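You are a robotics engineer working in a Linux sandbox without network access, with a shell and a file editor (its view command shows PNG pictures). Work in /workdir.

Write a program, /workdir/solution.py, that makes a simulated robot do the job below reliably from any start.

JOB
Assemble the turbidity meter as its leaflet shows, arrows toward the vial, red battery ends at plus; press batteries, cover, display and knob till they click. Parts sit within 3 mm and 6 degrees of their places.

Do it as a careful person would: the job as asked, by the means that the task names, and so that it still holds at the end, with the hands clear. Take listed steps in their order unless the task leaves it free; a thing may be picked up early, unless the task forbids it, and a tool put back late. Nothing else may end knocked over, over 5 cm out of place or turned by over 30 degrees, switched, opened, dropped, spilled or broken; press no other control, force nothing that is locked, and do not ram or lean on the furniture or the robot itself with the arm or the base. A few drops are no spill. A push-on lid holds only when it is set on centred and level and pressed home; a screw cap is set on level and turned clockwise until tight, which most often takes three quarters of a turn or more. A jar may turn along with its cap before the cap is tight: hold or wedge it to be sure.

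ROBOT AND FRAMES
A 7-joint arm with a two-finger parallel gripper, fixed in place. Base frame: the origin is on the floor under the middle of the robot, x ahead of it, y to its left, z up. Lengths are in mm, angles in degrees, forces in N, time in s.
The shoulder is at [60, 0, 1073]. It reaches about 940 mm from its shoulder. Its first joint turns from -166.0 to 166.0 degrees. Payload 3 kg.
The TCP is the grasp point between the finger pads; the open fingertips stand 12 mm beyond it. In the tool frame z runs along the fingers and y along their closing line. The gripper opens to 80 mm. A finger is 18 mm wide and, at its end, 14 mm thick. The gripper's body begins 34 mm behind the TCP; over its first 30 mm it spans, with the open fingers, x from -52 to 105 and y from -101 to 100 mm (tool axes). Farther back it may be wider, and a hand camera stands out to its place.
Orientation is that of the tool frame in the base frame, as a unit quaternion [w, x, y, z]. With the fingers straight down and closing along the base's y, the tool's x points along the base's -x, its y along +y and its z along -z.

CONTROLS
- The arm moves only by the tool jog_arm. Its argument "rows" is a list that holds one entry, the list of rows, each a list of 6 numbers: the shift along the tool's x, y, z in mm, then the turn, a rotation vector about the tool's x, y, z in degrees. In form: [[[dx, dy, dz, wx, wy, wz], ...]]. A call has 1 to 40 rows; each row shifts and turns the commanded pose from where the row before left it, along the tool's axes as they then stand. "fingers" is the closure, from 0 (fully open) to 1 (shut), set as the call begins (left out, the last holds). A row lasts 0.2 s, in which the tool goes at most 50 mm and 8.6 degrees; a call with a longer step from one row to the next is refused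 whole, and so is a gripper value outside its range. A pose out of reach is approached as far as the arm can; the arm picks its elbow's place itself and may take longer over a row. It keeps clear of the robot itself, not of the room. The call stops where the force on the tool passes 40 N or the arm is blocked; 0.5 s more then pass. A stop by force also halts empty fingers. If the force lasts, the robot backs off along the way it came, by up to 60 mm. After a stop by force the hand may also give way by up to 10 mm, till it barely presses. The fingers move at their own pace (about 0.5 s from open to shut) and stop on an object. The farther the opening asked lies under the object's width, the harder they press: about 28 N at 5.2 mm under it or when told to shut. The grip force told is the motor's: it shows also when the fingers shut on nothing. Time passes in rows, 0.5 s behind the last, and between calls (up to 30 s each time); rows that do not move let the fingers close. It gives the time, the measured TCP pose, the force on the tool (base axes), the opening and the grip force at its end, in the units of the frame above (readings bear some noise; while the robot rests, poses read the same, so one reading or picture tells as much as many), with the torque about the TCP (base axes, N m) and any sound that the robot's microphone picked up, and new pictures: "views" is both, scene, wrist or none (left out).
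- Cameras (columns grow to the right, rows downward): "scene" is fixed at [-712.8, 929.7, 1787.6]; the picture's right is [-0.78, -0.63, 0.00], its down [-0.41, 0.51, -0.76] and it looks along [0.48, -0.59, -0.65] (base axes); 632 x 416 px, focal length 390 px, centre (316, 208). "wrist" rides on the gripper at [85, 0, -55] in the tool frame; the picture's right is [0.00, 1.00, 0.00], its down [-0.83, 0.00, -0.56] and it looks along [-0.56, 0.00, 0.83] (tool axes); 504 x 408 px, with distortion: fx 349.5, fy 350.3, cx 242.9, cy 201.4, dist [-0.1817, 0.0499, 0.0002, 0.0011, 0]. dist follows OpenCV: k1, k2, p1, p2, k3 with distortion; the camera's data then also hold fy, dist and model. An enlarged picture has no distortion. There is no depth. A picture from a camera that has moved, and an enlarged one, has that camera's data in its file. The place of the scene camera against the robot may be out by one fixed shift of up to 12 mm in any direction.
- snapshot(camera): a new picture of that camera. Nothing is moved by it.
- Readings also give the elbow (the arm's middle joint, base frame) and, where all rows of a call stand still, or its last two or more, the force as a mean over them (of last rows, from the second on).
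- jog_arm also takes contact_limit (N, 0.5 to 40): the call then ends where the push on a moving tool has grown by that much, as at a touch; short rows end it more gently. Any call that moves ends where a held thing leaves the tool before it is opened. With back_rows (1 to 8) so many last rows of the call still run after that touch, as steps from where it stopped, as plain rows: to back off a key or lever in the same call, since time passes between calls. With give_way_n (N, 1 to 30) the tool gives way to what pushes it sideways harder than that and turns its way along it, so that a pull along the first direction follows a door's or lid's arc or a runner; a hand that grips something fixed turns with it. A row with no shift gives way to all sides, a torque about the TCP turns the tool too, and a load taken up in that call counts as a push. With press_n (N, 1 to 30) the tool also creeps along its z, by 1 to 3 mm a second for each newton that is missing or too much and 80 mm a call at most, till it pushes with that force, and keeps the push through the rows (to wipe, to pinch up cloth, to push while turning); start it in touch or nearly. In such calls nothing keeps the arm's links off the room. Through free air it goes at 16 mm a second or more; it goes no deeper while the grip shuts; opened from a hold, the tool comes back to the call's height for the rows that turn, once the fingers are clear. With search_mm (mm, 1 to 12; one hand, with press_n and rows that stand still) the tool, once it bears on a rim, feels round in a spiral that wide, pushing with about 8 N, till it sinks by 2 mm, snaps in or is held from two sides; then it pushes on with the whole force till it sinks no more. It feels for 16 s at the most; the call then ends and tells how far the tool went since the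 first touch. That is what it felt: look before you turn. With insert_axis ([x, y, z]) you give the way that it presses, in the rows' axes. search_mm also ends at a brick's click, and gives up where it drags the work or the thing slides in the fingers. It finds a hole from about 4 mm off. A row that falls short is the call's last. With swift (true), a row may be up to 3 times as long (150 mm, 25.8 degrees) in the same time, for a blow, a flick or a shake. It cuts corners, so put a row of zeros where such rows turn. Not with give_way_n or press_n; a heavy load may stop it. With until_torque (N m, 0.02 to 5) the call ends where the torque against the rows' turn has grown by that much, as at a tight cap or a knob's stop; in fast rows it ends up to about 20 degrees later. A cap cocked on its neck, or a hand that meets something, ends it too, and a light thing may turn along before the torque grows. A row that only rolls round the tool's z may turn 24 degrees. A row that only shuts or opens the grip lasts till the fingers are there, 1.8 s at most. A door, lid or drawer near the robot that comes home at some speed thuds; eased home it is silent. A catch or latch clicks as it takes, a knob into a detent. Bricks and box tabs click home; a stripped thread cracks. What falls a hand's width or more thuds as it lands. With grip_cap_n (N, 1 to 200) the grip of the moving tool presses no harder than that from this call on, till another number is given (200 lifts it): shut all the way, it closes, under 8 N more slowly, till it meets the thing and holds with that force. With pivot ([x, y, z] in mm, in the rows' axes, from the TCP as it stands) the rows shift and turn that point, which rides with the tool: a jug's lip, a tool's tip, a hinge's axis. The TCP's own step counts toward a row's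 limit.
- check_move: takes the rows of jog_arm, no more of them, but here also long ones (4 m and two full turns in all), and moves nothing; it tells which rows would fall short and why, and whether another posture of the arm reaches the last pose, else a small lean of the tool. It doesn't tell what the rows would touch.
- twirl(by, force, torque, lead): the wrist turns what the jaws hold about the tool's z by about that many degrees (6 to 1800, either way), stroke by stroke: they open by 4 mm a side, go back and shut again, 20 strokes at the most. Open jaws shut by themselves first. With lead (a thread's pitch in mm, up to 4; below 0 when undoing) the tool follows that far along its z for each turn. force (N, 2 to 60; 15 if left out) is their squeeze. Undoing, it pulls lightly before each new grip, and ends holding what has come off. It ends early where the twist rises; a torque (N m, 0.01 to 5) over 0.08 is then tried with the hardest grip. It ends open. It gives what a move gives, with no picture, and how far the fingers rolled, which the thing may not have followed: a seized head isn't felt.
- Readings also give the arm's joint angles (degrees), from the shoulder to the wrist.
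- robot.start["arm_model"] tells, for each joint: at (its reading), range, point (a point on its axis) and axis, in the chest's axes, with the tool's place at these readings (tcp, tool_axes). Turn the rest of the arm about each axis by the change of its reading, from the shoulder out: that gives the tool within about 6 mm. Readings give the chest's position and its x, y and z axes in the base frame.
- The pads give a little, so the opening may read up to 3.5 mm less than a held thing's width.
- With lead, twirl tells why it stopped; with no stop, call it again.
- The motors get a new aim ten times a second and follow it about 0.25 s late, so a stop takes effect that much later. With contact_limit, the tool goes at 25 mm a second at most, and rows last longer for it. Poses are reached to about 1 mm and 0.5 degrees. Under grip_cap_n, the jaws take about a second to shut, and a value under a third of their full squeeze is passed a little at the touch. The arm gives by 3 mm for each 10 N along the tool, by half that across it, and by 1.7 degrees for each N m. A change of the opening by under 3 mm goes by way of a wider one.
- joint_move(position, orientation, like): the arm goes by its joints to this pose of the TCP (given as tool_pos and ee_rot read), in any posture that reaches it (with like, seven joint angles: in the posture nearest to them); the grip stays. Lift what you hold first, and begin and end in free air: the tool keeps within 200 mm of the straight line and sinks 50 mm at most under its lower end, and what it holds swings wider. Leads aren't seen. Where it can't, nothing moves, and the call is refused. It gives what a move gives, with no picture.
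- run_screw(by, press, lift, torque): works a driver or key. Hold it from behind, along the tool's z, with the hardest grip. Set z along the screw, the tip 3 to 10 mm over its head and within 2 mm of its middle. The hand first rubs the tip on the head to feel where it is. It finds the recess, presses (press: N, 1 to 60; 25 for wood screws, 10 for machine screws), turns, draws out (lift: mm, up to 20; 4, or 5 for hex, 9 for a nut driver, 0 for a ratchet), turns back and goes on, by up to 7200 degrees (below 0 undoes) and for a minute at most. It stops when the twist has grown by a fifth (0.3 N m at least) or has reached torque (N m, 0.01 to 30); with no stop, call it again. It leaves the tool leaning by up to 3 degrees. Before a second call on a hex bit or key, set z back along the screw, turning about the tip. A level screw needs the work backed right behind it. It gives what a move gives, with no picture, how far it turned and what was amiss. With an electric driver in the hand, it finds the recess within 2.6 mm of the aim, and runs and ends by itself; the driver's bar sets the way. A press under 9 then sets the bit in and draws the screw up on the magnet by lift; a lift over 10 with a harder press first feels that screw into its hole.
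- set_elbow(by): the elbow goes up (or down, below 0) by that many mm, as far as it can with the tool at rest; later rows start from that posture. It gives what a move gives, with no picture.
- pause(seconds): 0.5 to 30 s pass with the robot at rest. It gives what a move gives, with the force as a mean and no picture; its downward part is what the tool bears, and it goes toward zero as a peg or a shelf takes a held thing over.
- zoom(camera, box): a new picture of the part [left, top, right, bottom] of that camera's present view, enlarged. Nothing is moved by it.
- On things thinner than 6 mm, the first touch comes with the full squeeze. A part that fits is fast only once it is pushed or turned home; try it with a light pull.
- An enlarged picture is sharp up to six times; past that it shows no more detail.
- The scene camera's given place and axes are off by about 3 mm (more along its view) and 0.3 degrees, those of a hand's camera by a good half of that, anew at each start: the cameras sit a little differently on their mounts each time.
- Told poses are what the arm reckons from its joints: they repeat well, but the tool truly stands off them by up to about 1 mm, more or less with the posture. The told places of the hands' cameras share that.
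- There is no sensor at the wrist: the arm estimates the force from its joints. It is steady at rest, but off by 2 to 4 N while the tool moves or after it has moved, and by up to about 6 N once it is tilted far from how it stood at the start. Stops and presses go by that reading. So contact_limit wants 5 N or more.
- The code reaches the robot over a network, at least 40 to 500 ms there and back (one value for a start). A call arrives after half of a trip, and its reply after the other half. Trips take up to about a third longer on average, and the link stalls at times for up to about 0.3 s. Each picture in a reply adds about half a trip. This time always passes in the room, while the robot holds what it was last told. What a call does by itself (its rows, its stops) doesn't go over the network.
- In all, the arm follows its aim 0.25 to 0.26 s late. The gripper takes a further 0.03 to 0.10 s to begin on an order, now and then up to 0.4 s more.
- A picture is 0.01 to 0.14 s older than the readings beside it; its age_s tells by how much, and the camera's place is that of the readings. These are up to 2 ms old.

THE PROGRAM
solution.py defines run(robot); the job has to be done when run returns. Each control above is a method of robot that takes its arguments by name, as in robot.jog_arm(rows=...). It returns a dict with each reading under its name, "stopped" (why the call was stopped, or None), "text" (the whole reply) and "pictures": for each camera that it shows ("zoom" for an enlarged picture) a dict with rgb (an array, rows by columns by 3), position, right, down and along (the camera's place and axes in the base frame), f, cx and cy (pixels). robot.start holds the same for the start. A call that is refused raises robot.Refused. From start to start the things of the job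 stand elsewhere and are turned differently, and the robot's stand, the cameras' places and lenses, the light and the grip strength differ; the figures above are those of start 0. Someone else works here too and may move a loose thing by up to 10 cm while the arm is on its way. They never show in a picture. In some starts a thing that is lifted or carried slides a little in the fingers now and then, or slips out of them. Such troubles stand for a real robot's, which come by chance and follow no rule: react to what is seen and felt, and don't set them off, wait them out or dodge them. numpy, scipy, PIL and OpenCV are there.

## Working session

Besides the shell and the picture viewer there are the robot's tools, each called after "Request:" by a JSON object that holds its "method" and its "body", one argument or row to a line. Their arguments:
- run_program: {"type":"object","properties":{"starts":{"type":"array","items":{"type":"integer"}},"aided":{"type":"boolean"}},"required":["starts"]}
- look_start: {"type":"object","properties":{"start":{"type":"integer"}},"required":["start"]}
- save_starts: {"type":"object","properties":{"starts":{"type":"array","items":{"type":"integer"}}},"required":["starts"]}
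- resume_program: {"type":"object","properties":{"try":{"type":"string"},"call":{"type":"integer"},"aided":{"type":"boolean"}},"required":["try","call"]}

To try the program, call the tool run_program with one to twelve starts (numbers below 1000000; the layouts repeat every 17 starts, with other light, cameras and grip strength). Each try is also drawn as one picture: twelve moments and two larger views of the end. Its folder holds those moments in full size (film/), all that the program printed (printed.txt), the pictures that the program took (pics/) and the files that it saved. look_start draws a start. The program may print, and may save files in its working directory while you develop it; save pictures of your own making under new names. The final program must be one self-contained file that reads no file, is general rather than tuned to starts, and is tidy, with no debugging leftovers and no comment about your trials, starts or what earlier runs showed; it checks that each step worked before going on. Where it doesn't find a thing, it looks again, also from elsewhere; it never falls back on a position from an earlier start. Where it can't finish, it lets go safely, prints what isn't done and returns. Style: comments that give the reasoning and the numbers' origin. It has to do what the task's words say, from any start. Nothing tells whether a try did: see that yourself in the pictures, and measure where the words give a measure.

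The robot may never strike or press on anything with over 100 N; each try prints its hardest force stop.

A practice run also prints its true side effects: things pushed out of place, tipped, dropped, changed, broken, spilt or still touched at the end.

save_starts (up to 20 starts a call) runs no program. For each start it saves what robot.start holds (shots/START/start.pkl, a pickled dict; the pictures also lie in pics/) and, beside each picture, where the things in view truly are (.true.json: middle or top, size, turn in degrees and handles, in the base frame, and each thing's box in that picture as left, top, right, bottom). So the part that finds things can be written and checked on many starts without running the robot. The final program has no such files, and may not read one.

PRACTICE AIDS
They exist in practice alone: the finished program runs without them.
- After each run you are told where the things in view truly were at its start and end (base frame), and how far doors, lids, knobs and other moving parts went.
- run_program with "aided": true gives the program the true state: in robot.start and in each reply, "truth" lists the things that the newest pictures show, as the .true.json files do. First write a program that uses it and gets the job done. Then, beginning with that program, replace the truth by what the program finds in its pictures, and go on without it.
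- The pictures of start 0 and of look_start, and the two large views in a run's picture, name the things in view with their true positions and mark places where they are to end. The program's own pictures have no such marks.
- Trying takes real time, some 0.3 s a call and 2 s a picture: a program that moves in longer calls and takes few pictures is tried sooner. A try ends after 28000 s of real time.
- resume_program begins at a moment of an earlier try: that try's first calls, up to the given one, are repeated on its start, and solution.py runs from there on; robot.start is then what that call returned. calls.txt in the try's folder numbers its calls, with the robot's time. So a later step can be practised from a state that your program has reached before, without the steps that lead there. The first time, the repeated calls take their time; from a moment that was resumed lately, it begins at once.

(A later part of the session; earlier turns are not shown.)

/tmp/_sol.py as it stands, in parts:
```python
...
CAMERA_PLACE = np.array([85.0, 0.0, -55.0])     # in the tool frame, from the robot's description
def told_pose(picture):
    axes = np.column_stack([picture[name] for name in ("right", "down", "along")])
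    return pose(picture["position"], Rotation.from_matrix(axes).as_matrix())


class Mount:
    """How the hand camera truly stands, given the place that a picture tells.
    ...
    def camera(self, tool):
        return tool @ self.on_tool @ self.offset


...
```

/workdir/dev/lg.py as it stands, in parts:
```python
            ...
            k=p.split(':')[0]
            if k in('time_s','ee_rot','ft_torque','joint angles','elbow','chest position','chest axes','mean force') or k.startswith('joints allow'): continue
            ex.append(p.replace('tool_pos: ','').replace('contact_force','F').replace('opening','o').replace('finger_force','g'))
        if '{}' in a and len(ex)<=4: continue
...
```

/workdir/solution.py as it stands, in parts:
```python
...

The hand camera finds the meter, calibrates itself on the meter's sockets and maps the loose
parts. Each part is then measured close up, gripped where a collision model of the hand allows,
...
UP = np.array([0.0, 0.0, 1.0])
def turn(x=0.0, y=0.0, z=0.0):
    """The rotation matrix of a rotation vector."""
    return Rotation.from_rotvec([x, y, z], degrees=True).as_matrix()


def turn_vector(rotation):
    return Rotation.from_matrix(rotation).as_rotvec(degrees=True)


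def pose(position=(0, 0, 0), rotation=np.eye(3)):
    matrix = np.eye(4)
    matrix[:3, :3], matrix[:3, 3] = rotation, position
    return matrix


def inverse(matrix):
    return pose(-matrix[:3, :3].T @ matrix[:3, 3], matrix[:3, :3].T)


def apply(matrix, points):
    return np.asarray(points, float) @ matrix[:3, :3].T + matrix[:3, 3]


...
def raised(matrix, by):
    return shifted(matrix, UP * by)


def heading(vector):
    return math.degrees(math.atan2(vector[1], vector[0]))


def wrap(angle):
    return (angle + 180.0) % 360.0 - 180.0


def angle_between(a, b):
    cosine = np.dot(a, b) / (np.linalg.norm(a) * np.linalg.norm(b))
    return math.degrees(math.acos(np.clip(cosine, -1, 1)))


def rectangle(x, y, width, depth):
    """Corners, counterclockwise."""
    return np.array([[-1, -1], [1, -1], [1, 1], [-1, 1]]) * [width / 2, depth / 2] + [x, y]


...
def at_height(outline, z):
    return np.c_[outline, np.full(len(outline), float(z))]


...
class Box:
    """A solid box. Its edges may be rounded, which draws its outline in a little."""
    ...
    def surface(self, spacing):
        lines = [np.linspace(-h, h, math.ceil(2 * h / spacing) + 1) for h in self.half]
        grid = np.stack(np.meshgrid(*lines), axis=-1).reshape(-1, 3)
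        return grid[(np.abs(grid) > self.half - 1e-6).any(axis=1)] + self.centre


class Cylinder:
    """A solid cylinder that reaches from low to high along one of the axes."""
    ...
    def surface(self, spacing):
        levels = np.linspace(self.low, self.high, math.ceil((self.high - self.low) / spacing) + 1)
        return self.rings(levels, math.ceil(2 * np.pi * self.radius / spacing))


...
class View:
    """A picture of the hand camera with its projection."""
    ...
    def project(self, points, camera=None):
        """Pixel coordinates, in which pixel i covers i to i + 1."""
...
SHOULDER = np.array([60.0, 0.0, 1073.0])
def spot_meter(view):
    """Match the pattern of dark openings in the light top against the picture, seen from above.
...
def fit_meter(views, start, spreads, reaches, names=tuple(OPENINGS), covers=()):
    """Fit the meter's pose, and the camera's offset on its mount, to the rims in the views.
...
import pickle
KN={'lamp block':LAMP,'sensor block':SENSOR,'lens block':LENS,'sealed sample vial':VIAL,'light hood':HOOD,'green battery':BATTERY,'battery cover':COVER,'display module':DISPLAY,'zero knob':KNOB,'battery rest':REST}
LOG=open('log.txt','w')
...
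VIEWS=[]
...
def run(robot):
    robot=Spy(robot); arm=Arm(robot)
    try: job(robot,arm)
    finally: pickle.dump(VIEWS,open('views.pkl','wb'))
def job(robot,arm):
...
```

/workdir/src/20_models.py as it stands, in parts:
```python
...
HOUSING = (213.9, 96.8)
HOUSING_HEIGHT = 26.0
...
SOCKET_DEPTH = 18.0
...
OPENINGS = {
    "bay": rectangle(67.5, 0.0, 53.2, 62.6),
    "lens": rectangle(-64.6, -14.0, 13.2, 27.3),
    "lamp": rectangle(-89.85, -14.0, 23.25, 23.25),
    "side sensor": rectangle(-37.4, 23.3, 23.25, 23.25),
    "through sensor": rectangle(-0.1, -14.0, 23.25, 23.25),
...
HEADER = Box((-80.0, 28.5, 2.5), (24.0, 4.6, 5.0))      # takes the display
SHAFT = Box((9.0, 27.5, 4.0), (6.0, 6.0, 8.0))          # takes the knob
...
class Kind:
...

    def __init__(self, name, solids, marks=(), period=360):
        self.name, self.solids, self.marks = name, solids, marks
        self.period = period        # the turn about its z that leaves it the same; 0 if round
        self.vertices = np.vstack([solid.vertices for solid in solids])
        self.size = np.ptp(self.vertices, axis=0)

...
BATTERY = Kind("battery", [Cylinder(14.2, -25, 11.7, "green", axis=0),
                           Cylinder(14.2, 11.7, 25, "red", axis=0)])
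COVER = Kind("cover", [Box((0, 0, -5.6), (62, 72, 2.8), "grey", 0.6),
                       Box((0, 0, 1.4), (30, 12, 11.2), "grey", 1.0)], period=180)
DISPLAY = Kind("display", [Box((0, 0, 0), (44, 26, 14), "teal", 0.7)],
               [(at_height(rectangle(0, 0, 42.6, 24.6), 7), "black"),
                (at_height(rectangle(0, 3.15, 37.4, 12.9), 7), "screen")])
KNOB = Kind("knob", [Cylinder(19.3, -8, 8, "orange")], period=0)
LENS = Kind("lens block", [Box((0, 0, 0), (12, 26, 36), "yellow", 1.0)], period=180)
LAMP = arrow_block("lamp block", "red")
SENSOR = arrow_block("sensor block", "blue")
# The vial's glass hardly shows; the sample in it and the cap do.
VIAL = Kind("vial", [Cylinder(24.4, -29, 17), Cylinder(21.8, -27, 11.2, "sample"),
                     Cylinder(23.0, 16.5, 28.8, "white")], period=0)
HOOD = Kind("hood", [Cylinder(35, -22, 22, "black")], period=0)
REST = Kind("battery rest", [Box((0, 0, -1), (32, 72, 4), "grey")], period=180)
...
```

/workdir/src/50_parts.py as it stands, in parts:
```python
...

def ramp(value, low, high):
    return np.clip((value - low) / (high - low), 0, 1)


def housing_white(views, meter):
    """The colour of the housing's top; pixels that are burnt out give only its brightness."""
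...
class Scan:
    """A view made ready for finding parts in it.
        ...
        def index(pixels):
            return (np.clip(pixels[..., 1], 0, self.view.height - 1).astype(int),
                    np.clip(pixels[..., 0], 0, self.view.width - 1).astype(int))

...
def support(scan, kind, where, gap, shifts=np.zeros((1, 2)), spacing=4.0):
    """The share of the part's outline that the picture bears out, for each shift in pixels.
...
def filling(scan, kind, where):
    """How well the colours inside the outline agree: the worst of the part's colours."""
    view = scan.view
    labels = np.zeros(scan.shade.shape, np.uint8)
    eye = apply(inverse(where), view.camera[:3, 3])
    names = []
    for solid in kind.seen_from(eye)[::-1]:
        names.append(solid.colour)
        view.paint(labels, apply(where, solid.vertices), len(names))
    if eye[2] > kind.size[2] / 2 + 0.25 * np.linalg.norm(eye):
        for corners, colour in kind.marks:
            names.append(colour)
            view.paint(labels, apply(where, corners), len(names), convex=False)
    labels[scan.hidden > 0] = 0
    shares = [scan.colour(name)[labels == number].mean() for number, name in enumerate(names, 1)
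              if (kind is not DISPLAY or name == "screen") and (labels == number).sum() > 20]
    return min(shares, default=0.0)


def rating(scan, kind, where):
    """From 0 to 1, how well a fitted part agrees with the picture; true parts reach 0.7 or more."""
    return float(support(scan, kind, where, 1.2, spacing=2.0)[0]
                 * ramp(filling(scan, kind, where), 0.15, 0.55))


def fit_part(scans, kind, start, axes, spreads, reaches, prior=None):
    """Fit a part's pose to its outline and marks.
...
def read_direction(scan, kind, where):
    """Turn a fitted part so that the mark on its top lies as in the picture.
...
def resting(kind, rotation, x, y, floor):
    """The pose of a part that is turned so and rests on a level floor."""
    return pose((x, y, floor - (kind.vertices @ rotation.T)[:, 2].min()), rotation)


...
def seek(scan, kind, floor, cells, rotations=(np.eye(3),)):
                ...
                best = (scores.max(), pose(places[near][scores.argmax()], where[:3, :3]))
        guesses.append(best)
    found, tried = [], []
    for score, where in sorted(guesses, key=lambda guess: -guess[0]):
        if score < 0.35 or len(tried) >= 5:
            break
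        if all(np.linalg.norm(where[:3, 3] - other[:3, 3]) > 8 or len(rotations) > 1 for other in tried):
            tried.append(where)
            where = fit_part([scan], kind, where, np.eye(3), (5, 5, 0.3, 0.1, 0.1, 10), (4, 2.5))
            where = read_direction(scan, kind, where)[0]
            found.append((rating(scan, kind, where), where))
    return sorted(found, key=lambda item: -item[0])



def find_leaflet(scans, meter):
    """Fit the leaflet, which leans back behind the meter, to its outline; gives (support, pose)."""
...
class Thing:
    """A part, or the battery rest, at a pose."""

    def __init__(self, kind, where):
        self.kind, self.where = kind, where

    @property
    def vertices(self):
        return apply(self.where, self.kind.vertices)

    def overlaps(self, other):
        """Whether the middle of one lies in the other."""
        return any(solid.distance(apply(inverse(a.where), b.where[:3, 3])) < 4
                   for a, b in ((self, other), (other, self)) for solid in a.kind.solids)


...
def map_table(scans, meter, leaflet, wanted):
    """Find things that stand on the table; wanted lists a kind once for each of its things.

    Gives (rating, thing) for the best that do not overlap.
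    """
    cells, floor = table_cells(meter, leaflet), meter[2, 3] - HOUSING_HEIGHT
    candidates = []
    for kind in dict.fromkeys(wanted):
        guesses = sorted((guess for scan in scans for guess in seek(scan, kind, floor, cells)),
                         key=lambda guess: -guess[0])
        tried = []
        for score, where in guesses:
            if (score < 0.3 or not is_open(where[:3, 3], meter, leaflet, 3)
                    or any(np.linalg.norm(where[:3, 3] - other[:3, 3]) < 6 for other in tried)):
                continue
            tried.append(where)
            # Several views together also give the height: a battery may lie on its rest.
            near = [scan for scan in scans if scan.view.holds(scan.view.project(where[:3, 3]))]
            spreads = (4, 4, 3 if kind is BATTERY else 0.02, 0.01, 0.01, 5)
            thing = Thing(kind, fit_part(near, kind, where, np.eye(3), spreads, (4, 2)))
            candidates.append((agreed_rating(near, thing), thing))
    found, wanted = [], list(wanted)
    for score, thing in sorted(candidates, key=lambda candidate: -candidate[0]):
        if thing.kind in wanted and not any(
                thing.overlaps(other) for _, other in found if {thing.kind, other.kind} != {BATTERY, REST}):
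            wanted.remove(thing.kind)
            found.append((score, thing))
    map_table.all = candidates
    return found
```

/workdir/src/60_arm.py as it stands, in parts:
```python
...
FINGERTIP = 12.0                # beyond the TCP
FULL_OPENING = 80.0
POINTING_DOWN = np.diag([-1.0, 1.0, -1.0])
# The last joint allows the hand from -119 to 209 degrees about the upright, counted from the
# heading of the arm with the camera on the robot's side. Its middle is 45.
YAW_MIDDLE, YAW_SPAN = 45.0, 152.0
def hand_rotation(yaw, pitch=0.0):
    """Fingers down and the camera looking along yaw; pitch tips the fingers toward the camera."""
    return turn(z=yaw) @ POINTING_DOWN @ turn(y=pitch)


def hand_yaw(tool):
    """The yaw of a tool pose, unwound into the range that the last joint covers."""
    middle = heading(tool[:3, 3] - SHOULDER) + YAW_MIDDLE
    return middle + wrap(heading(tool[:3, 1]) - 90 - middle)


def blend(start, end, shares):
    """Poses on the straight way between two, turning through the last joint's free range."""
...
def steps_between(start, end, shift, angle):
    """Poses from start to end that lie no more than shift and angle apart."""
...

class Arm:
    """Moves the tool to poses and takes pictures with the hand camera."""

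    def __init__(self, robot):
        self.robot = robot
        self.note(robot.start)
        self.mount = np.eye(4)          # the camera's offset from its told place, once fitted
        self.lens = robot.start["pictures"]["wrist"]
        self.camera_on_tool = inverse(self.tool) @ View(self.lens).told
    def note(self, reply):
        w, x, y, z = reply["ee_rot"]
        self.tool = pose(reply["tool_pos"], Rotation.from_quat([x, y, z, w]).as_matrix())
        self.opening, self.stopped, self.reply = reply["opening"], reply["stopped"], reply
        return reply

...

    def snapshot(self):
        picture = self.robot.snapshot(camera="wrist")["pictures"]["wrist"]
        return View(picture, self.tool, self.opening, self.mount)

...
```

```bash
cd /workdir; python - <<'E'
s=open('src/50_parts.py').read()
s=s.replace('''              if (kind is not DISPLAY or name == "screen") and (labels == number).sum() > 20]''','''              if (name == "screen" if kind is DISPLAY else number <= len(kind.solids))
              and (labels == number).sum() > 20]''')
s=s.replace('''            # Several views together also give the height: a battery may lie on its rest.
''','').replace('''            spreads = (4, 4, 3 if kind is BATTERY else 0.02, 0.01, 0.01, 5)
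            thing = Thing(kind, fit_part(near, kind, where, np.eye(3), spreads, (4, 2)))
''','''            thing = Thing(kind, fit_part(near, kind, where, np.eye(3), RESTING, (4, 2)))
''').replace("where = fit_part([scan], kind, where, np.eye(3), (5, 5, 0.3, 0.1, 0.1, 10), (4, 2.5))","where = fit_part([scan], kind, where, np.eye(3), RESTING, (4, 2.5))")
s=s.replace('''

def ramp(''','''
RESTING = (5, 5, 0.02, 0.01, 0.01, 10)      # what fit_part may change of a part on a level floor


def ramp(''',1)
open('src/50_parts.py','w').write(s)

s=open('src/20_models.py').read()
s=s.replace('''    def __init__(self, name, solids, marks=(), period=360):
        self.name, self.solids, self.marks = name, solids, marks
''','''    def __init__(self, name, solids, marks=(), period=360, depths=(14, 10)):
        self.name, self.solids, self.marks = name, solids, marks
        self.depths = depths        # how far below its top the fingertips may reach, best first
''')
s=s.replace('"red", axis=0)])','"red", axis=0)], depths=(12,))')
s=s.replace('"grey", 1.0)], period=180)\nDISPLAY','"grey", 1.0)], period=180, depths=(8.5,))\nDISPLAY')
s=s.replace('"screen")])','"screen")], depths=(11,))')
s=s.replace('"orange")], period=0)','"orange")], period=0, depths=(12.5,))')
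s=s.replace('"white")], period=0)','"white")], period=0, depths=(19,))')
s=s.replace('"black")], period=0)','"black")], period=0, depths=(19,))')
s+='''

class Step:
    """One part's place in the meter, and the way into it."""

    def __init__(self, name, kind, place, yaw=0, entry=SOCKET_DEPTH, drops=(0,), clicks=False):
        self.name, self.kind, self.place = name, kind, pose(place, turn(z=yaw))
        self.entry = entry          # the height above its place at which the part first meets the meter
        self.drops = drops          # the heights above its place at which it may be let go
        self.clicks = clicks


# The leaflet's order. The bay is too narrow for the fingers, so a battery is let go with the
# fingertips just above the housing. A block that is 11 mm deep in its socket slides home by itself.
STEPS = [
    Step("rear battery", BATTERY, (67.5, 13, -9), entry=16, drops=(15.5, 19), clicks=True),
    Step("front battery", BATTERY, (67.5, -13, -9), entry=16, drops=(15.5, 19), clicks=True),
    Step("cover", COVER, (67.5, 0, 7), entry=4, clicks=True),
    Step("display", DISPLAY, (-80, 28.5, 7), entry=5, clicks=True),
    Step("knob", KNOB, (9, 27.5, 8), entry=8, clicks=True),
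    Step("lens", LENS, (-64.6, -14, 0), drops=(0, 8)),
    Step("lamp", LAMP, (-89.85, -14, 0), drops=(0, 8)),
    Step("side sensor", SENSOR, (-37.4, 23.3, 0), -90, drops=(0, 8)),
    Step("through sensor", SENSOR, (-0.1, -14, 0), 180, drops=(0, 8)),
    Step("vial", VIAL, (-37.4, -14, 11)),
    Step("hood", HOOD, (-37.4, -14, 22), entry=40),
]
'''
open('src/20_models.py','w').write(s)

s=open('src/60_arm.py').read()
s=s[:s.index('class Arm:')]+'''def reach_left(tool):
    """By how many mm the arm could stretch farther; below 0 the pose is out of reach.

    The flange lies 207 mm behind the TCP, the wrist 88 mm beside it, and the wrist gets 719 mm
    from the shoulder (the links of the arm's model). Nearer than 380 mm the arm folds too tightly.
    """
    flange = tool[:3, 3] - 207 * tool[:3, 2] - SHOULDER
    along = flange @ tool[:3, 2]
    across = np.linalg.norm(flange - along * tool[:3, 2])
    turn_left = YAW_SPAN - abs(hand_yaw(tool) - heading(tool[:3, 3] - SHOULDER) - YAW_MIDDLE)
    return min(719 - math.hypot(along, across - 88), np.hypot(*flange[:2]) - 300, 10 + turn_left)


def rows_for(chain):
    """The rows of jog_arm that lead from the first pose through the others."""
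    steps = [inverse(a) @ b for a, b in zip(chain, chain[1:])]
    return [[[float(v) for v in (*step[:3, 3], *turn_vector(step[:3, :3]))] for step in steps]]


class Arm:
    """Moves the tool to poses and takes pictures with the hand camera."""

    def __init__(self, robot):
        self.robot, self.clicks = robot, 0
        self.note(robot.start)
        self.aim = self.tool            # the commanded pose, from which the rows count
        self.lens = robot.start["pictures"]["wrist"]
        self.mount = Mount([self.tool], [told_pose(self.lens)])

    def note(self, reply):
        w, x, y, z = reply["ee_rot"]
        self.tool = pose(reply["tool_pos"], Rotation.from_quat([x, y, z, w]).as_matrix())
        self.opening, self.stopped = reply["opening"], reply["stopped"]
        self.clicks += any(word in str(reply.get("heard")) for word in ("snap", "click"))

    def jog(self, poses, **options):
        """One call through closely spaced poses; False if the arm was stopped on the way."""
        self.note(self.robot.jog_arm(rows=rows_for([self.aim, *poses]), **options))
        # The joints stick by some tenths of a mm at random, so the reading corrects the aim only
        # in part, unless the robot has changed the aim itself.
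        lost = self.stopped or "press_n" in options
        error = inverse(poses[-1]) @ self.tool
        self.aim = self.tool if lost else poses[-1] @ pose(
            0.4 * error[:3, 3], turn(*0.4 * turn_vector(error[:3, :3])))
        return not self.stopped

    def go(self, *targets, pace=35.0, rest=1, **options):
        """Go straight from target to target, by pace mm in each row."""
        chain = (self.aim, *targets)
        poses = [p for a, b in zip(chain, chain[1:]) for p in steps_between(a, b, pace, 7.0)]
        poses += [poses[-1]] * rest
        return all(self.jog(poses[first:first + 40], **options) for first in range(0, len(poses), 40))

    def line_up(self, target, point, within):
        """Go to a pose and correct till a point of the tool is this near its place, seen from above."""
        for _ in range(4):
            if not self.go(target, pace=8, contact_limit=TOUCH):
                return False
            if np.hypot(*(apply(self.tool, point) - apply(target, point))[:2]) < within:
                break
        return True

    def feel(self, force):
        """Push straight down, feeling round on a rim till the held part sinks in."""
        down = [float(v) for v in self.aim[:3, :3].T @ -UP]
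        self.jog([self.aim] * 3, press_n=force, search_mm=3.5, insert_axis=down)

    def can_follow(self, *targets):
        chain = (self.aim, *targets)
        poses = [p for a, b in zip(chain, chain[1:]) for p in steps_between(a, b, 150, 60)]
        return "row" not in self.robot.check_move(rows=rows_for([self.aim, *poses]))["would fall short"]

    def set_opening(self, width):
        closure = float(np.clip(1 - width / FULL_OPENING, 0, 1))
        self.note(self.robot.jog_arm(rows=[[[0.0] * 6] * 3], fingers=closure))

    def camera_pose(self, position, yaw, pitch):
        """The tool pose that puts the camera at a position."""
        rotation = hand_rotation(yaw, pitch)
        return pose(position - rotation @ CAMERA_PLACE, rotation)

    def snapshot(self):
        return View(self.robot.snapshot(camera="wrist")["pictures"]["wrist"], self.mount, self.opening)

    def zoom(self, points, margin=0.1):
        """An enlarged picture that holds these points, as far as the camera sees them."""
        whole = View(self.lens, self.mount, self.opening)
        size = np.array([whole.width, whole.height])
        pixels = np.clip(whole.project(points, self.mount.camera(self.tool)), 0, size)
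        low, high = pixels.min(axis=0), pixels.max(axis=0)
        box = size * np.clip(((high - low) / size).max() * (1 + 2 * margin), 1 / 6, 1)
        corner = np.clip((low + high - box) / 2, 0, size - box)
        reply = self.robot.zoom(camera="wrist", box=[int(v) for v in (*corner, *(corner + box))])
        return View(reply["pictures"]["zoom"], self.mount, self.opening)
'''
s=s.replace('FULL_OPENING = 80.0\n','FULL_OPENING = 80.0\nTOUCH = 8.0                     # a push that stands clear of the force estimate\'s 2 to 4 N of error\n')
open('src/60_arm.py','w').write(s)
E
cat > src/70_plan.py <<'E'


# ---------------------------------------------------------------------------------------------
# Planning grips and ways
# ---------------------------------------------------------------------------------------------

# The gripper's body, the camera with its bracket, and the wrist, in the tool frame. Each is drawn
# 2 mm larger than it is.
HAND = np.vstack([solid.surface(spacing) for solid, spacing in (
    (Box((0, 0, -49), (50, 207, 34)), 8), (Box((0, 0, -82), (70, 212, 36)), 12),
    (Box((90, 0, -64), (38, 44, 44)), 8), (Box((52, 0, -76), (60, 44, 32)), 12),
    (Box((-40, 0, -78), (28, 48, 48)), 12), (Box((0, 0, -125), (150, 210, 50)), 20),
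    (Cylinder(134, -270, -150), 25))])
FINGER = np.vstack([box.surface(3) for box in (
    Box((0, 7, 2.5), (18, 14, 19)), Box((0, 12, -13.5), (20, 18, 13)), Box((0, 18, -27), (22, 20, 14)))])
BODY = [Box((0, 0, -HOUSING_HEIGHT / 2), (*HOUSING, HOUSING_HEIGHT)),
        Box((0, 0, 2 - HOUSING_HEIGHT), (HOUSING[0], HOUSING[1] + 22, 4)), HEADER, SHAFT]
# The leaflet with its stand, 5 mm larger on all sides for the error of its fit.
LEAFLET_SPACE = Box((0, 95, 150), (430, 200, 360))
AMPLE = 6.0                     # more clearance than this earns a plan nothing


def hand_points(opening):
    finger = FINGER + [0, opening / 2, 0]
    return np.vstack([HAND, finger, finger * [1, -1, 1]])


class Space:
    """What the hand must not touch."""

    def __init__(self, meter, leaflet, things):
        self.floor = meter[2, 3] - HOUSING_HEIGHT
        placed = [(solid, meter) for solid in BODY] + [(LEAFLET_SPACE, leaflet)]
        placed += [(solid, thing.where) for thing in things for solid in thing.kind.solids]
        self.solids = []
        for solid, where in placed:
            corners = apply(where, solid.vertices)
            self.solids.append((solid, inverse(where), corners.min(axis=0) - 2 * AMPLE,
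                                corners.max(axis=0) + 2 * AMPLE))

    def clearance(self, points):
        """The least distance to anything but the table, up to 12 mm; below 0 within 1.5 mm of it."""
        low, high = points.min(axis=0), points.max(axis=0)
        if low[2] < self.floor + 1.5:
            return -1.0
        least = 2 * AMPLE
        for solid, back, start, end in self.solids:
            if (start < high).all() and (end > low).all():
                near = points[points[:, 2] < end[2]]
                least = min(least, solid.distance(apply(back, near)).min())
        return least

    def cost(self, tool, points, most=AMPLE):
        """What it costs to come down to a pose: nothing with ample room, infinity without any."""
        room = min(most, reach_left(tool) - 9, reach_left(raised(tool, 70)) - 9)
        for lift in (0, 25):
            if room >= 1:
                room = min(room, self.clearance(apply(raised(tool, lift), points)))
        return 0.4 * (AMPLE - room) ** 2 if room >= 1 else np.inf


class Grip:
    """A way to grip a thing: the tool's pose, the width between the pads, the opening before."""

    def __init__(self, thing, tool, width, opening, cost):
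        self.hold = inverse(tool) @ thing.where         # the thing's pose in the tool frame
        self.width, self.opening, self.cost = width, opening, cost

    def tool(self, where):
        return where @ inverse(self.hold)


def grips(thing, space, pitches):
    """All clear grips on a thing, the cheapest first."""
    kind, vertices = thing.kind, thing.vertices
    level = [axis for axis in thing.where[:3, :3].T if abs(axis[2]) < 0.5]
    is_round = kind.period == 0 and thing.where[2, 2] ** 2 > 0.5
    yaws = heading(level[0]) + np.arange(0, 360, 15 if is_round else 90)
    top, found = vertices[:, 2].max(), []
    for yaw, depth, pitch in itertools.product(yaws, kind.depths, pitches):
        tips = max(top - depth, vertices[:, 2].min() + 2.2)
        rotation = hand_rotation(yaw, pitch)
        between = vertices[vertices[:, 2] > tips] @ turn(z=yaw)
        low, high = between.min(axis=0), between.max(axis=0)
        width = high[1] - low[1]
        # A leaning finger reaches lowest with a corner of its tip.
        dip = FINGERTIP * math.cos(math.radians(pitch)) + 9 * abs(math.sin(math.radians(pitch)))
        tool = pose(turn(z=yaw) @ [*(low + high)[:2] / 2, tips + dip], rotation)
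        # Shallow, leaning and end-to-end grips hold less surely.
        cost = 0.4 * (kind.depths[0] - depth) + 0.1 * abs(pitch) + 8 * (width > 48)
        room, gap = min((space.cost(tool, hand_points(width + 2 * gap), gap), gap) for gap in (6, 3))
        if room < np.inf and width + 2 * gap <= FULL_OPENING:
            found.append(Grip(thing, tool, width, width + 2 * gap, cost + room))
    return sorted(found, key=lambda grip: grip.cost)


def plan_move(arm, thing, space, goals, pitches=(0,)):
    """The best (grip, goal) that takes a thing to one of the goals, or None.

    goals are (cost, pose at which the thing is let go, ...), the cheapest first.
    """
    plans = []
    for grip in grips(thing, space, pitches):
        pick, points = grip.tool(thing.where), hand_points(grip.width + 6)
        best = (min([cost for cost, *_ in plans], default=np.inf) + 3, None)
        for goal in goals:
            put = grip.tool(goal[1])
            cost = grip.cost + goal[0] + abs(hand_yaw(put) - hand_yaw(pick)) / 200
            if cost < best[0] and put[2, 2] < -0.5:
                best = min(best, (cost + space.cost(put, points), goal), key=lambda plan: plan[0])
        if best[1] is not None:
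            plans.append((*best, grip))
    for _, goal, grip in sorted(plans, key=lambda plan: plan[0])[:4]:
        pick, put = grip.tool(thing.where), grip.tool(goal[1])
        if arm.can_follow(raised(pick, 80), pick, raised(pick, 80), raised(put, 60), put):
            return grip, goal
    return None


def plan_way(start, end, space, points, meter):
    """Poses that lead up, across and down to end, as low as is clear; None if there is no way.

    The way across stays above the tallest part, since loose things may have been moved. Where the
    leaflet is in the way, it bends through a point in front of the meter.
    """
    lowest = min(apply(tool, points)[:, 2].min() - tool[2, 3] for tool in (start, end))
    least = max(space.floor + VIAL.size[2] + 5 - lowest, min(start[2, 3], end[2, 3]))
    for lift, bend in itertools.product((0, 12, 30, 60, 100, 160, 240), (False, True)):
        way = [raised(tool, max(least + lift - tool[2, 3], 0)) for tool in (start, end)]
        if bend:
            middle = blend(*way, [0.5])[0]
            front = apply(inverse(meter), middle[:3, 3]) * [1, 0, 1] + [0, -90, 0]
            way.insert(1, pose(apply(meter, front), middle[:3, :3]))
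        if all(reach_left(tool) > 4 and space.clearance(apply(tool, points)) >= 4
               for a, b in zip(way, way[1:]) for tool in steps_between(a, b, 14, 7)):
            return [*way, end]
    return None
E
cat > src/80_job.py <<'E'


# ---------------------------------------------------------------------------------------------
# The job
# ---------------------------------------------------------------------------------------------

HOUSING_TOP = at_height(rectangle(0, 0, *HOUSING), 0)
FOUND = 0.55                    # a rating that parts reach and shadows or other things do not


class Setback(Exception):
    """A try went wrong in a way that a new look and another try may mend."""


class Assembler:
    def __init__(self, robot):
        self.arm = Arm(robot)
        self.meter = self.leaflet = self.white = None
        self.loose, self.fitted = [], {}
        self.held = self.grip = None

    @property
    def floor(self):
        return self.meter[2, 3] - HOUSING_HEIGHT

    @property
    def ahead(self):
        return heading(self.meter[:3, 1])

    def others(self, thing):
        return [other for other in (*self.loose, *self.fitted.values()) if other is not thing]

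    def space(self, *without):
        return Space(self.meter, self.leaflet, [t for t in self.others(None) if t not in without])

    # Looking

    def find_meter(self):
        """Look down round the robot from above all that stands on the tables."""
        arm = self.arm
        arm.go(pose([*arm.aim[:2, 3], 1150], arm.aim[:3, :3]))
        own = heading(arm.tool[:3, 3] - SHOULDER)
        for distance, swing in itertools.product((340, 460), (0, 40, -40, 80, -80)):
            yaw = np.clip(own + swing * (1 if own < 20 else -1), -100, 100)
            arm.go(arm.camera_pose(SHOULDER + turn(z=yaw) @ [distance, 0, 200], yaw, 3))
            score, meter = spot_meter(arm.snapshot())
            if score > 0.72:
                view = arm.zoom(apply(meter, HOUSING_TOP), 0.2)
                self.meter = fit_meter([view], meter, (10, 10, 10, 5, 0.01, 0.01), (8, 4, 2))[0]
                if self.calibrate():
                    return True
                arm.go(raised(arm.aim, 200))
        return False

    def calibrate(self):
        """Measure the meter and the camera's errors from six turns and leans of the hand."""
        arm, tools, views = self.arm, [], []
        arm.go(pose(apply(self.meter, [0, -50, 280]), hand_rotation(self.ahead)))
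        for yaw, pitch, y in ((0, 0, 0), (-80, 0, 0), (80, 0, 0), (170, 0, 0), (0, 20, 10), (0, -20, -80)):
            arm.go(pose(apply(self.meter, [0, y, 130]), hand_rotation(self.ahead + yaw, pitch)), rest=2)
            tools.append(arm.tool)
            views.append(arm.zoom(apply(self.meter, HOUSING_TOP), 0.02))
        arm.mount = Mount(tools, [view.told for view in views])
        for view in views:
            view.place(arm.mount)
        self.meter, arm.mount.offset, miss, count = fit_meter(
            views, self.meter, (10, 10, 10, 5, 2, 0.2), (6, 3, 1.5, 0.8))
        for view in views:
            view.place(arm.mount)
        self.white = housing_white(views, self.meter)
        return miss < 0.4 and count > 600

    def survey(self):
        """Map the loose things. If one is missing, look again from other places."""
        arm, scans, found = self.arm, [], []
        wanted = [step.kind for step in STEPS if step not in self.fitted] + [REST]
        covers = [apply(self.meter, at_height(outline, 0)) for outline in OPENINGS.values()]
        covers += [thing.vertices for thing in self.fitted.values()]
        arm.go(raised(arm.aim, max(self.meter[2, 3] + 150 - arm.aim[2, 3], 0)))
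        arm.set_opening(FULL_OPENING)
        for places, y, height, pitch in (((-280, -140, 0, 140, 280), -170, 330, 6),
                                         ((330, 200, -200, -330), -60, 330, -4),
                                         ((-210, -70, 70, 210), -210, 230, -2)):
            for x in places:
                tool = arm.camera_pose(apply(self.meter, [x, y, height]), self.ahead, pitch)
                while reach_left(tool) < 15 and abs(x) > 100:
                    x *= 0.9
                    tool = arm.camera_pose(apply(self.meter, [x, y, height]), self.ahead, pitch)
                arm.go(tool, rest=2)
                view = arm.zoom(apply(self.meter, at_height(rectangle(x, -20, 300, 350), -20)), 0)
                scans.append(Scan(view, self.white, covers))
            if self.leaflet is None:
                housing = apply(self.meter, BODY[0].vertices)
                self.leaflet = find_leaflet([Scan(s.view, self.white, [housing]) for s in scans], self.meter)[1]
            found = [thing for score, thing in map_table(scans, self.meter, self.leaflet, wanted)
                     if score > FOUND]
            if len(found) == len(wanted):
                break
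        self.loose = found

    def scan(self, thing, margin=0.35):
        """A close picture of a thing, with what stands before it masked."""
        view = self.arm.zoom(thing.vertices, margin)
        eye = view.camera[:3, 3]
        distance = np.linalg.norm((thing.where[:3, 3] - eye)[:2])
        before = [other.vertices for other in self.others(thing) if other.kind is not REST
                  and thing is not self.held
                  and np.linalg.norm((other.where[:3, 3] - eye)[:2]) < distance - 8]
        return Scan(view, self.white, before)

    def measure_loose(self, thing):
        """Measure a thing close up; False if it is not where it was."""
        scan, kind = self.scan(thing, 0.5), thing.kind
        floor = thing.vertices[:, 2].min()
        for rest in self.loose:
            if rest.kind is REST and kind is BATTERY:
                on_rest = (np.abs(apply(inverse(rest.where), thing.where[:3, 3]))[:2] < REST.size[:2] / 2).all()
                floor = self.floor + 6 * on_rest
        where = resting(kind, thing.where[:3, :3], *thing.where[:2, 3], floor)
        where = fit_part([scan], kind, where, np.eye(3), RESTING, (7, 4, 2, 1))
        where = read_direction(scan, kind, where)[0]
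        if rating(scan, kind, where) < FOUND:
            return False
        thing.where = where
        return True

    def measure_held(self):
        """Measure how the held part sits in the fingers. It can shift and turn only along the pads."""
        arm, thing, grip = self.arm, self.held, self.grip
        thing.where = arm.tool @ grip.hold
        scan = self.scan(thing)
        tool, fits = scan.view.tool, []
        for slide, tilt in ((0, 0), (5, 0), (3, 7), (3, -7)):
            start = tool @ pose((0, 0, slide), turn(y=tilt)) @ grip.hold
            where = fit_part([scan], thing.kind, start, tool[:3, :3], (2, 0.5, 2, 0.3, 2, 0.3),
                             (4, 2.5, 1.5, 1), tool @ grip.hold)
            fits.append((support(scan, thing.kind, where, 0.8, spacing=1.5)[0] - 0.004 * slide, where))
        score, where = max(fits, key=lambda fit: fit[0])
        if score > 0.4:
            grip.hold = inverse(tool) @ where
        thing.where = tool @ grip.hold
        return scan.view

    def meter_here(self):
        """The meter's pose as seen from this posture, in which the arm has its own small error."""
        view = self.arm.zoom(apply(self.meter, HOUSING_TOP), 0)
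        filled = {"bay" if step.kind is COVER else step.name for step in self.fitted}
        meter, _, miss, count = fit_meter(
            [view], self.meter, (0.7, 0.7, 0.05, 0.1, 0.001, 0.001), (2, 1),
            [name for name in OPENINGS if name not in filled],
            [thing.vertices for thing in self.others(None)])
        return meter if count > 40 and miss < 0.3 else self.meter

    # Moving

    def travel(self, target):
        """Go to a pose over all that stands on the table."""
        arm, points = self.arm, hand_points(self.arm.opening)
        if self.held:
            carried = np.vstack([solid.surface(5) for solid in self.held.kind.solids])
            points = np.vstack([points, apply(self.grip.hold, carried)])
        way = plan_way(arm.aim, target, self.space(self.held), points, self.meter)
        if way is None:
            raise Setback("no clear way")
        arrived = arm.go(*way, pace=20 if self.held else 35, rest=2)
        self.check_hold()
        if not arrived or np.linalg.norm(arm.tool[:3, 3] - target[:3, 3]) > 5:
            raise Setback("the arm did not get there")

    def check_hold(self):
        # The pads give, so the opening reads up to 3.5 mm less than the part's width.
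        if self.held and not -4 < self.arm.opening - self.grip.width < 2.5:
            self.held = None
            raise Setback("the part is not in the fingers")

    def pick(self, thing, goals, pitches=(0,)):
        """Take a thing in a grip that suits one of the goals; gives that goal, or None if none does."""
        arm = self.arm
        for _ in range(3):
            plan = plan_move(arm, thing, self.space(thing), goals, pitches)
            if plan is None:
                return None
            grip, goal = plan
            before = grip.tool(thing.where)
            arm.set_opening(grip.opening)
            self.travel(raised(before, 62))
            if not self.measure_loose(thing):
                raise Setback("the part is not where it was")
            target = grip.tool(thing.where)
            if (np.abs(turn_vector(target[:3, :3] @ before[:3, :3].T)).max() < 12
                    and self.space(thing).cost(target, hand_points(grip.opening)) < np.inf):
                break
        else:
            raise Setback("the part was seen differently each time")
        above = raised(target, thing.vertices[:, 2].max() + 4 - apply(target, FINGER)[:, 2].min())
        arm.go(above, pace=15, contact_limit=TOUCH)
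        if arm.stopped or not arm.go(target, pace=6, contact_limit=TOUCH):
            raise Setback("the hand touched something on its way down")
        arm.set_opening(0)
        self.held, self.grip = thing, grip
        # The pads centre the part and square it up; along them it stays where it was.
        along = apply(inverse(arm.tool), thing.where[:3, 3]) * [1, 0, 1] + grip.hold[:3, 3] * [0, 1, 0]
        grip.hold = pose(along, grip.hold[:3, :3])
        self.check_hold()
        return goal

    def let_go(self):
        arm = self.arm
        self.held.where, self.held = arm.tool @ self.grip.hold, None
        arm.set_opening(self.grip.width + 6)
        arm.go(raised(arm.aim, 50), pace=12, rest=2)

    def set_down(self, where):
        """Stand the held thing on the table."""
        arm, thing = self.arm, self.held
        self.travel(raised(self.grip.tool(where), 25))
        self.measure_held()
        arm.go(raised(self.grip.tool(where), -2), pace=4, contact_limit=TOUCH)
        self.check_hold()
        self.let_go()
        thing.where = where

    def free_places(self, thing):
        """Goals on the table in front of the meter, where any grip is within reach."""
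        kind, space = thing.kind, self.space(thing)
        others = np.vstack([apply(other.where, solid.surface(10)) for other in self.others(thing)
                            for solid in other.kind.solids] + [apply(self.meter, BODY[1].surface(10))])
        spots = apply(self.meter, [(x, y, 0) for x in range(-200, 201, 20) for y in (-110, -130)])[:, :2]
        room = np.linalg.norm(spots[:, None] - others[None, :, :2], axis=2).min(axis=1)
        room -= np.hypot(*kind.size[:2]) / 2
        costs = 0.3 * np.maximum(35 - room, 0) + np.linalg.norm(spots - thing.where[:2, 3], axis=1) / 200
        return [(costs[i], resting(kind, turn(z=yaw) @ self.meter[:3, :3], *spots[i], space.floor))
                for i in np.argsort(costs)[:4] if room[i] > 5 for yaw in range(0, 360, 30)]

    def move_aside(self, thing):
        """Bring a thing, in a leaning grip if need be, to a free place; False if that cannot be done."""
        goal = self.pick(thing, self.free_places(thing), (0, 12, -12, 24, -24, 36, -36))
        if goal is not None:
            self.set_down(goal[1])
        return goal is not None

    # Assembling

    def goals(self, step):
        """The poses from which a part ends in its place: (cost, pose, its turn about itself, drop)."""
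        kind = step.kind
        if kind is BATTERY:         # a battery may roll, which lets the hand lean away from the leaflet
            turns = [(0, turn()), (3, turn(x=8)), (3, turn(x=-8))]
        else:
            turns = [(0, turn(z=yaw)) for yaw in range(0, 360, kind.period or 15)]
        goals = [(cost + 0.3 * (drop - step.drops[0]),
                  raised(self.meter @ step.place @ pose(rotation=spin), drop), pose(rotation=spin), drop)
                 for cost, spin in turns for drop in step.drops]
        return sorted(goals, key=lambda goal: goal[0])

    def fetch(self, step):
        """Get a part for this step into the hand; gives the goal that the grip suits."""
        things = [thing for thing in self.loose if thing.kind is step.kind]
        if not things:
            raise Setback("the part was not found")
        things.sort(key=lambda thing: np.linalg.norm(thing.where[:3, 3] - SHOULDER))
        for thing in things:
            goal = self.pick(thing, self.goals(step))
            if goal is not None:
                return goal
        # No upright grip fits both ends: the part goes by way of a free place, after its
        # neighbours if they hem it in.
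        thing = things[0]
        near = sorted((other for other in self.loose if other.kind is not REST),
                      key=lambda other: np.linalg.norm(other.where[:3, 3] - thing.where[:3, 3]))
        if not any(self.move_aside(other) for other in near[:3]):
            raise Setback("no grip is clear")
        return None

    def insert(self, step, spin, drop):
        """Line the held part up with its place and put it in."""
        arm, grip, clicks = self.arm, self.grip, self.arm.clicks
        place = self.meter @ step.place @ spin
        self.travel(raised(grip.tool(place), step.entry + 12))
        for _ in range(4):
            self.measure_held()
            place = self.meter_here() @ step.place @ spin
            seat = grip.tool(place)
            foot = apply(grip.hold, [0, 0, -step.kind.size[2] / 2])
            arm.line_up(raised(seat, max(step.entry, drop) + 3), foot, 0.4)
            self.check_hold()
            arm.go(raised(seat, drop or -2), pace=3, contact_limit=TOUCH)
            self.check_hold()
            if step.kind is BATTERY:
                return

            def is_in():
                left = arm.tool[2, 3] - seat[2, 3]
                return arm.clicks > clicks if step.clicks else left < max(drop + 2, step.entry - 8)

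            if not is_in():
                arm.feel(20 if step.clicks else 9)
                self.check_hold()
            if is_in():
                return
            arm.go(raised(seat, step.entry + 12), pace=8, rest=2)
            self.check_hold()
        raise Setback("the part would not go in")

    def press(self, thing, seat):
        """Press a part down with the shut fingers till it clicks."""
        arm, clicks = self.arm, self.arm.clicks
        arm.set_opening(0)
        top = seat[:3, 3] + UP * (thing.kind.size[2] / 2 + FINGERTIP)
        tool = pose(top, hand_rotation(self.ahead))
        self.travel(raised(tool, 30))
        arm.go(raised(tool, 10), pace=10)
        for force in (15, 25):
            arm.go(raised(tool, -9), pace=2, contact_limit=force)
            if arm.clicks > clicks:
                break
        arm.go(raised(tool, 50), pace=15, rest=2)
        return arm.clicks > clicks

    def assemble(self, step):
        """One try at a step; False if it only prepared the next try."""
        goal = self.fetch(step)
        if goal is None:
            return False
        thing = self.held
        self.insert(step, *goal[2:])
        self.let_go()
        seat = self.meter @ step.place
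        self.loose.remove(thing)
        thing.where = seat
        self.fitted[step] = thing
        self.scan(thing)
        if step.kind is BATTERY and not self.press(thing, seat):
            print("no click")
        return True

    def recover(self):
        arm = self.arm
        if self.held:
            places = self.free_places(self.held)
            space, points = self.space(self.held), hand_points(self.grip.width + 6)
            self.set_down(min(places, key=lambda goal: goal[0] + space.cost(self.grip.tool(goal[1]), points))[1])
        self.survey()

    def work(self):
        if not self.find_meter():
            print("Not done: the meter was not found, so nothing was assembled.")
            return
        self.survey()
        for step in STEPS:
            for _ in range(6):
                try:
                    if self.assemble(step):
                        break
                except Setback as setback:
                    print(f"{step.name}: {setback}; looking again.")
                    self.recover()
            else:
                print("Not done:", step.name)
        self.arm.go(raised(self.arm.aim, 100))


def run(robot):
    Assembler(robot).work()
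E
cat > dev/tail.py <<'E'


# ---- dev only
import pickle,traceback,re
KN={'lamp block':LAMP,'sensor block':SENSOR,'lens block':LENS,'sealed sample vial':VIAL,'light hood':HOOD,'green battery':BATTERY,'battery cover':COVER,'display module':DISPLAY,'zero knob':KNOB,'battery rest':REST}
np.set_printoptions(precision=2,suppress=True,linewidth=200)
LOG=open('log.txt','w'); VIEWS=[]; A=[None]
def log(*a): print(*a,file=LOG,flush=True)
class Spy:
    def __init__(s,r): s.r=r; s.start=r.start; s.Refused=r.Refused; s.n=0; s.last=[]
    def __getattr__(s,name):
        def f(**k):
            rep=getattr(s.r,name)(**k); s.n+=1
            if 'truth' in rep and name in('zoom','snapshot'): s.last=rep['truth']
            kk={a:(round(b,2) if isinstance(b,float) else b) for a,b in k.items() if a not in('rows','insert_axis')}
            if name=='jog_arm':
                ex=[p for p in rep['text'].split('\n') if p.split(':')[0] not in ('time_s','tool_pos','ee_rot','contact_force','mean force','ft_torque','opening','finger_force','joint angles','elbow','chest position','chest axes') and not p.startswith('joints allow')]
                ex=' '.join(ex).replace('the force on the tool changed by as much as was asked; the commanded pose now lies on the row\'s line, as far along as the tool got','TOUCH')
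                log('   %d r%d'%(s.n,len(k['rows'][0])),kk or '',rep['time_s'],rep['tool_pos'],rep['contact_force'],rep['opening'],ex)
            elif name=='check_move' and 'row' in rep['text']: log('   %d'%s.n,rep['text'])
            return rep
        return f
def _wrap(cls,name,before=None,after=None):
    f=getattr(cls,name)
    def g(self,*a,**k):
        c=before(self,*a,**k) if before else None
        try: r=f(self,*a,**k)
        except Setback as e:
            if not hasattr(e,'seen'): e.seen=1; log('!! SETBACK in',name,e)
            raise
        if after: after(self,r,c,*a,**k)
        return r
    setattr(cls,name,g)
TAG=['']
def _keep(self,v,c,*a,**k):
    s=A[0]; VIEWS.append((TAG[0],dict(v.__dict__,smooth=None,rgb=v.rgb.astype(np.uint8),truth=self.robot.last,call=self.robot.n)))
_wrap(Arm,'zoom',after=_keep); _wrap(Arm,'snapshot',after=_keep)
def _truth(s,th):
    c=[t for t in s.arm.robot.last if KN.get(t['name']) is th.kind]
    if not c: return ''
    t=min(c,key=lambda t:np.linalg.norm(th.where[:3,3]-t['centre']))
    return 'err %s yaw %.0f tilt %s'%(th.where[:3,3]-t['centre'],wrap(heading(th.where[:3,0])-t['yaw']) if th.kind.period else 0,t['tilt'])
def _tag(t):
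    def f(s,*a,**k):
        th=a[0] if a and isinstance(a[0],Thing) else s.held
        TAG[0]=t+(' '+th.kind.name if th else '')
        return (th.where.copy() if th else None,s.grip.hold.copy() if s.grip else None)
    return f
def _note(s,th,start=None):
    VIEWS[-1][1].update(kind=th.kind.name,where=th.where.copy(),start=start)
def _loc(s,th): return apply(inverse(s.meter),th.where[:3,3]).round().astype(int).tolist()
_wrap(Assembler,'calibrate',_tag('cal'),lambda s,r,c:log('calibrated',r,s.meter[:3,3],s.arm.mount.shift,s.arm.mount.offset[:3,3],s.white))
_wrap(Assembler,'survey',_tag('survey'),lambda s,r,c:log('survey',len(s.loose),[(t.kind.name[:4],*_loc(s,t)) for t in s.loose],'leaflet',apply(inverse(s.meter),s.leaflet[:3,3])))
_wrap(Assembler,'measure_loose',_tag('hover'),lambda s,r,c,th:(_note(s,th,c[0]),log(' hover',th.kind.name,r,'#%d'%(len(VIEWS)-1),th.where[:3,3]-c[0][:3,3],_truth(s,th))))
_wrap(Assembler,'measure_held',_tag('held'),lambda s,r,c:(_note(s,s.held,c[1]),log(' held #%d'%(len(VIEWS)-1),s.grip.hold[:3,3]-c[1][:3,3],turn_vector(s.grip.hold[:3,:3]@c[1][:3,:3].T),_truth(s,s.held))))
_wrap(Assembler,'meter_here',_tag('meter'),lambda s,r,c:log(' meter',r[:3,3]-s.meter[:3,3]))
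_wrap(Assembler,'assemble',lambda s,st:log('=====',st.name),lambda s,r,c,st:log(' done',r,_truth(s,s.fitted[st]) if st in s.fitted else ''))
_wrap(Assembler,'let_go',_tag('left')); _wrap(Assembler,'move_aside',lambda s,t:log(' ASIDE',t.kind.name))
_pm=plan_move
def plan_move(arm,thing,space,goals,pitches=(0,)):
    r=_pm(arm,thing,space,goals,pitches); s=A[0]
    if r is None: log(' plan none',thing.kind.name,_loc(s,thing))
    else:
        g,goal=r; a,b=g.tool(thing.where),g.tool(goal[1])
        log(' plan',thing.kind.name,_loc(s,thing),'w %.0f o %.0f cost %.1f+%.1f yaw %.0f->%.0f lean %.0f->%.0f'%(g.width,g.opening,g.cost,goal[0],hand_yaw(a)-s.ahead,hand_yaw(b)-s.ahead,angle_between(a[:3,2],-UP),angle_between(b[:3,2],-UP)),goal[3:] )
    return r
def run(robot):
    s=A[0]=Assembler(Spy(robot))
    try: s.work()
    except Exception: log(traceback.format_exc()); raise
    finally: pickle.dump(VIEWS,open('views.pkl','wb')); pickle.dump((s.meter,s.white,s.leaflet),open('M.pkl','wb'))
E
cat > dev/mk.sh <<'E'
cd /workdir; cat src/*.py dev/tail.py > solution.py; python -m py_compile solution.py
E
sh dev/mk.sh; grep -rh "would fall" runs/00[89]*/printed.txt | cut -c1-120 | sort | uniq -c | sort -rn | head -3
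```

```text
      1 {'stopped': None, 'text': 'would fall short: row 1, 2 (row 1: joint 4 at its end (1 is at the shoulder); short by 269.0 
```

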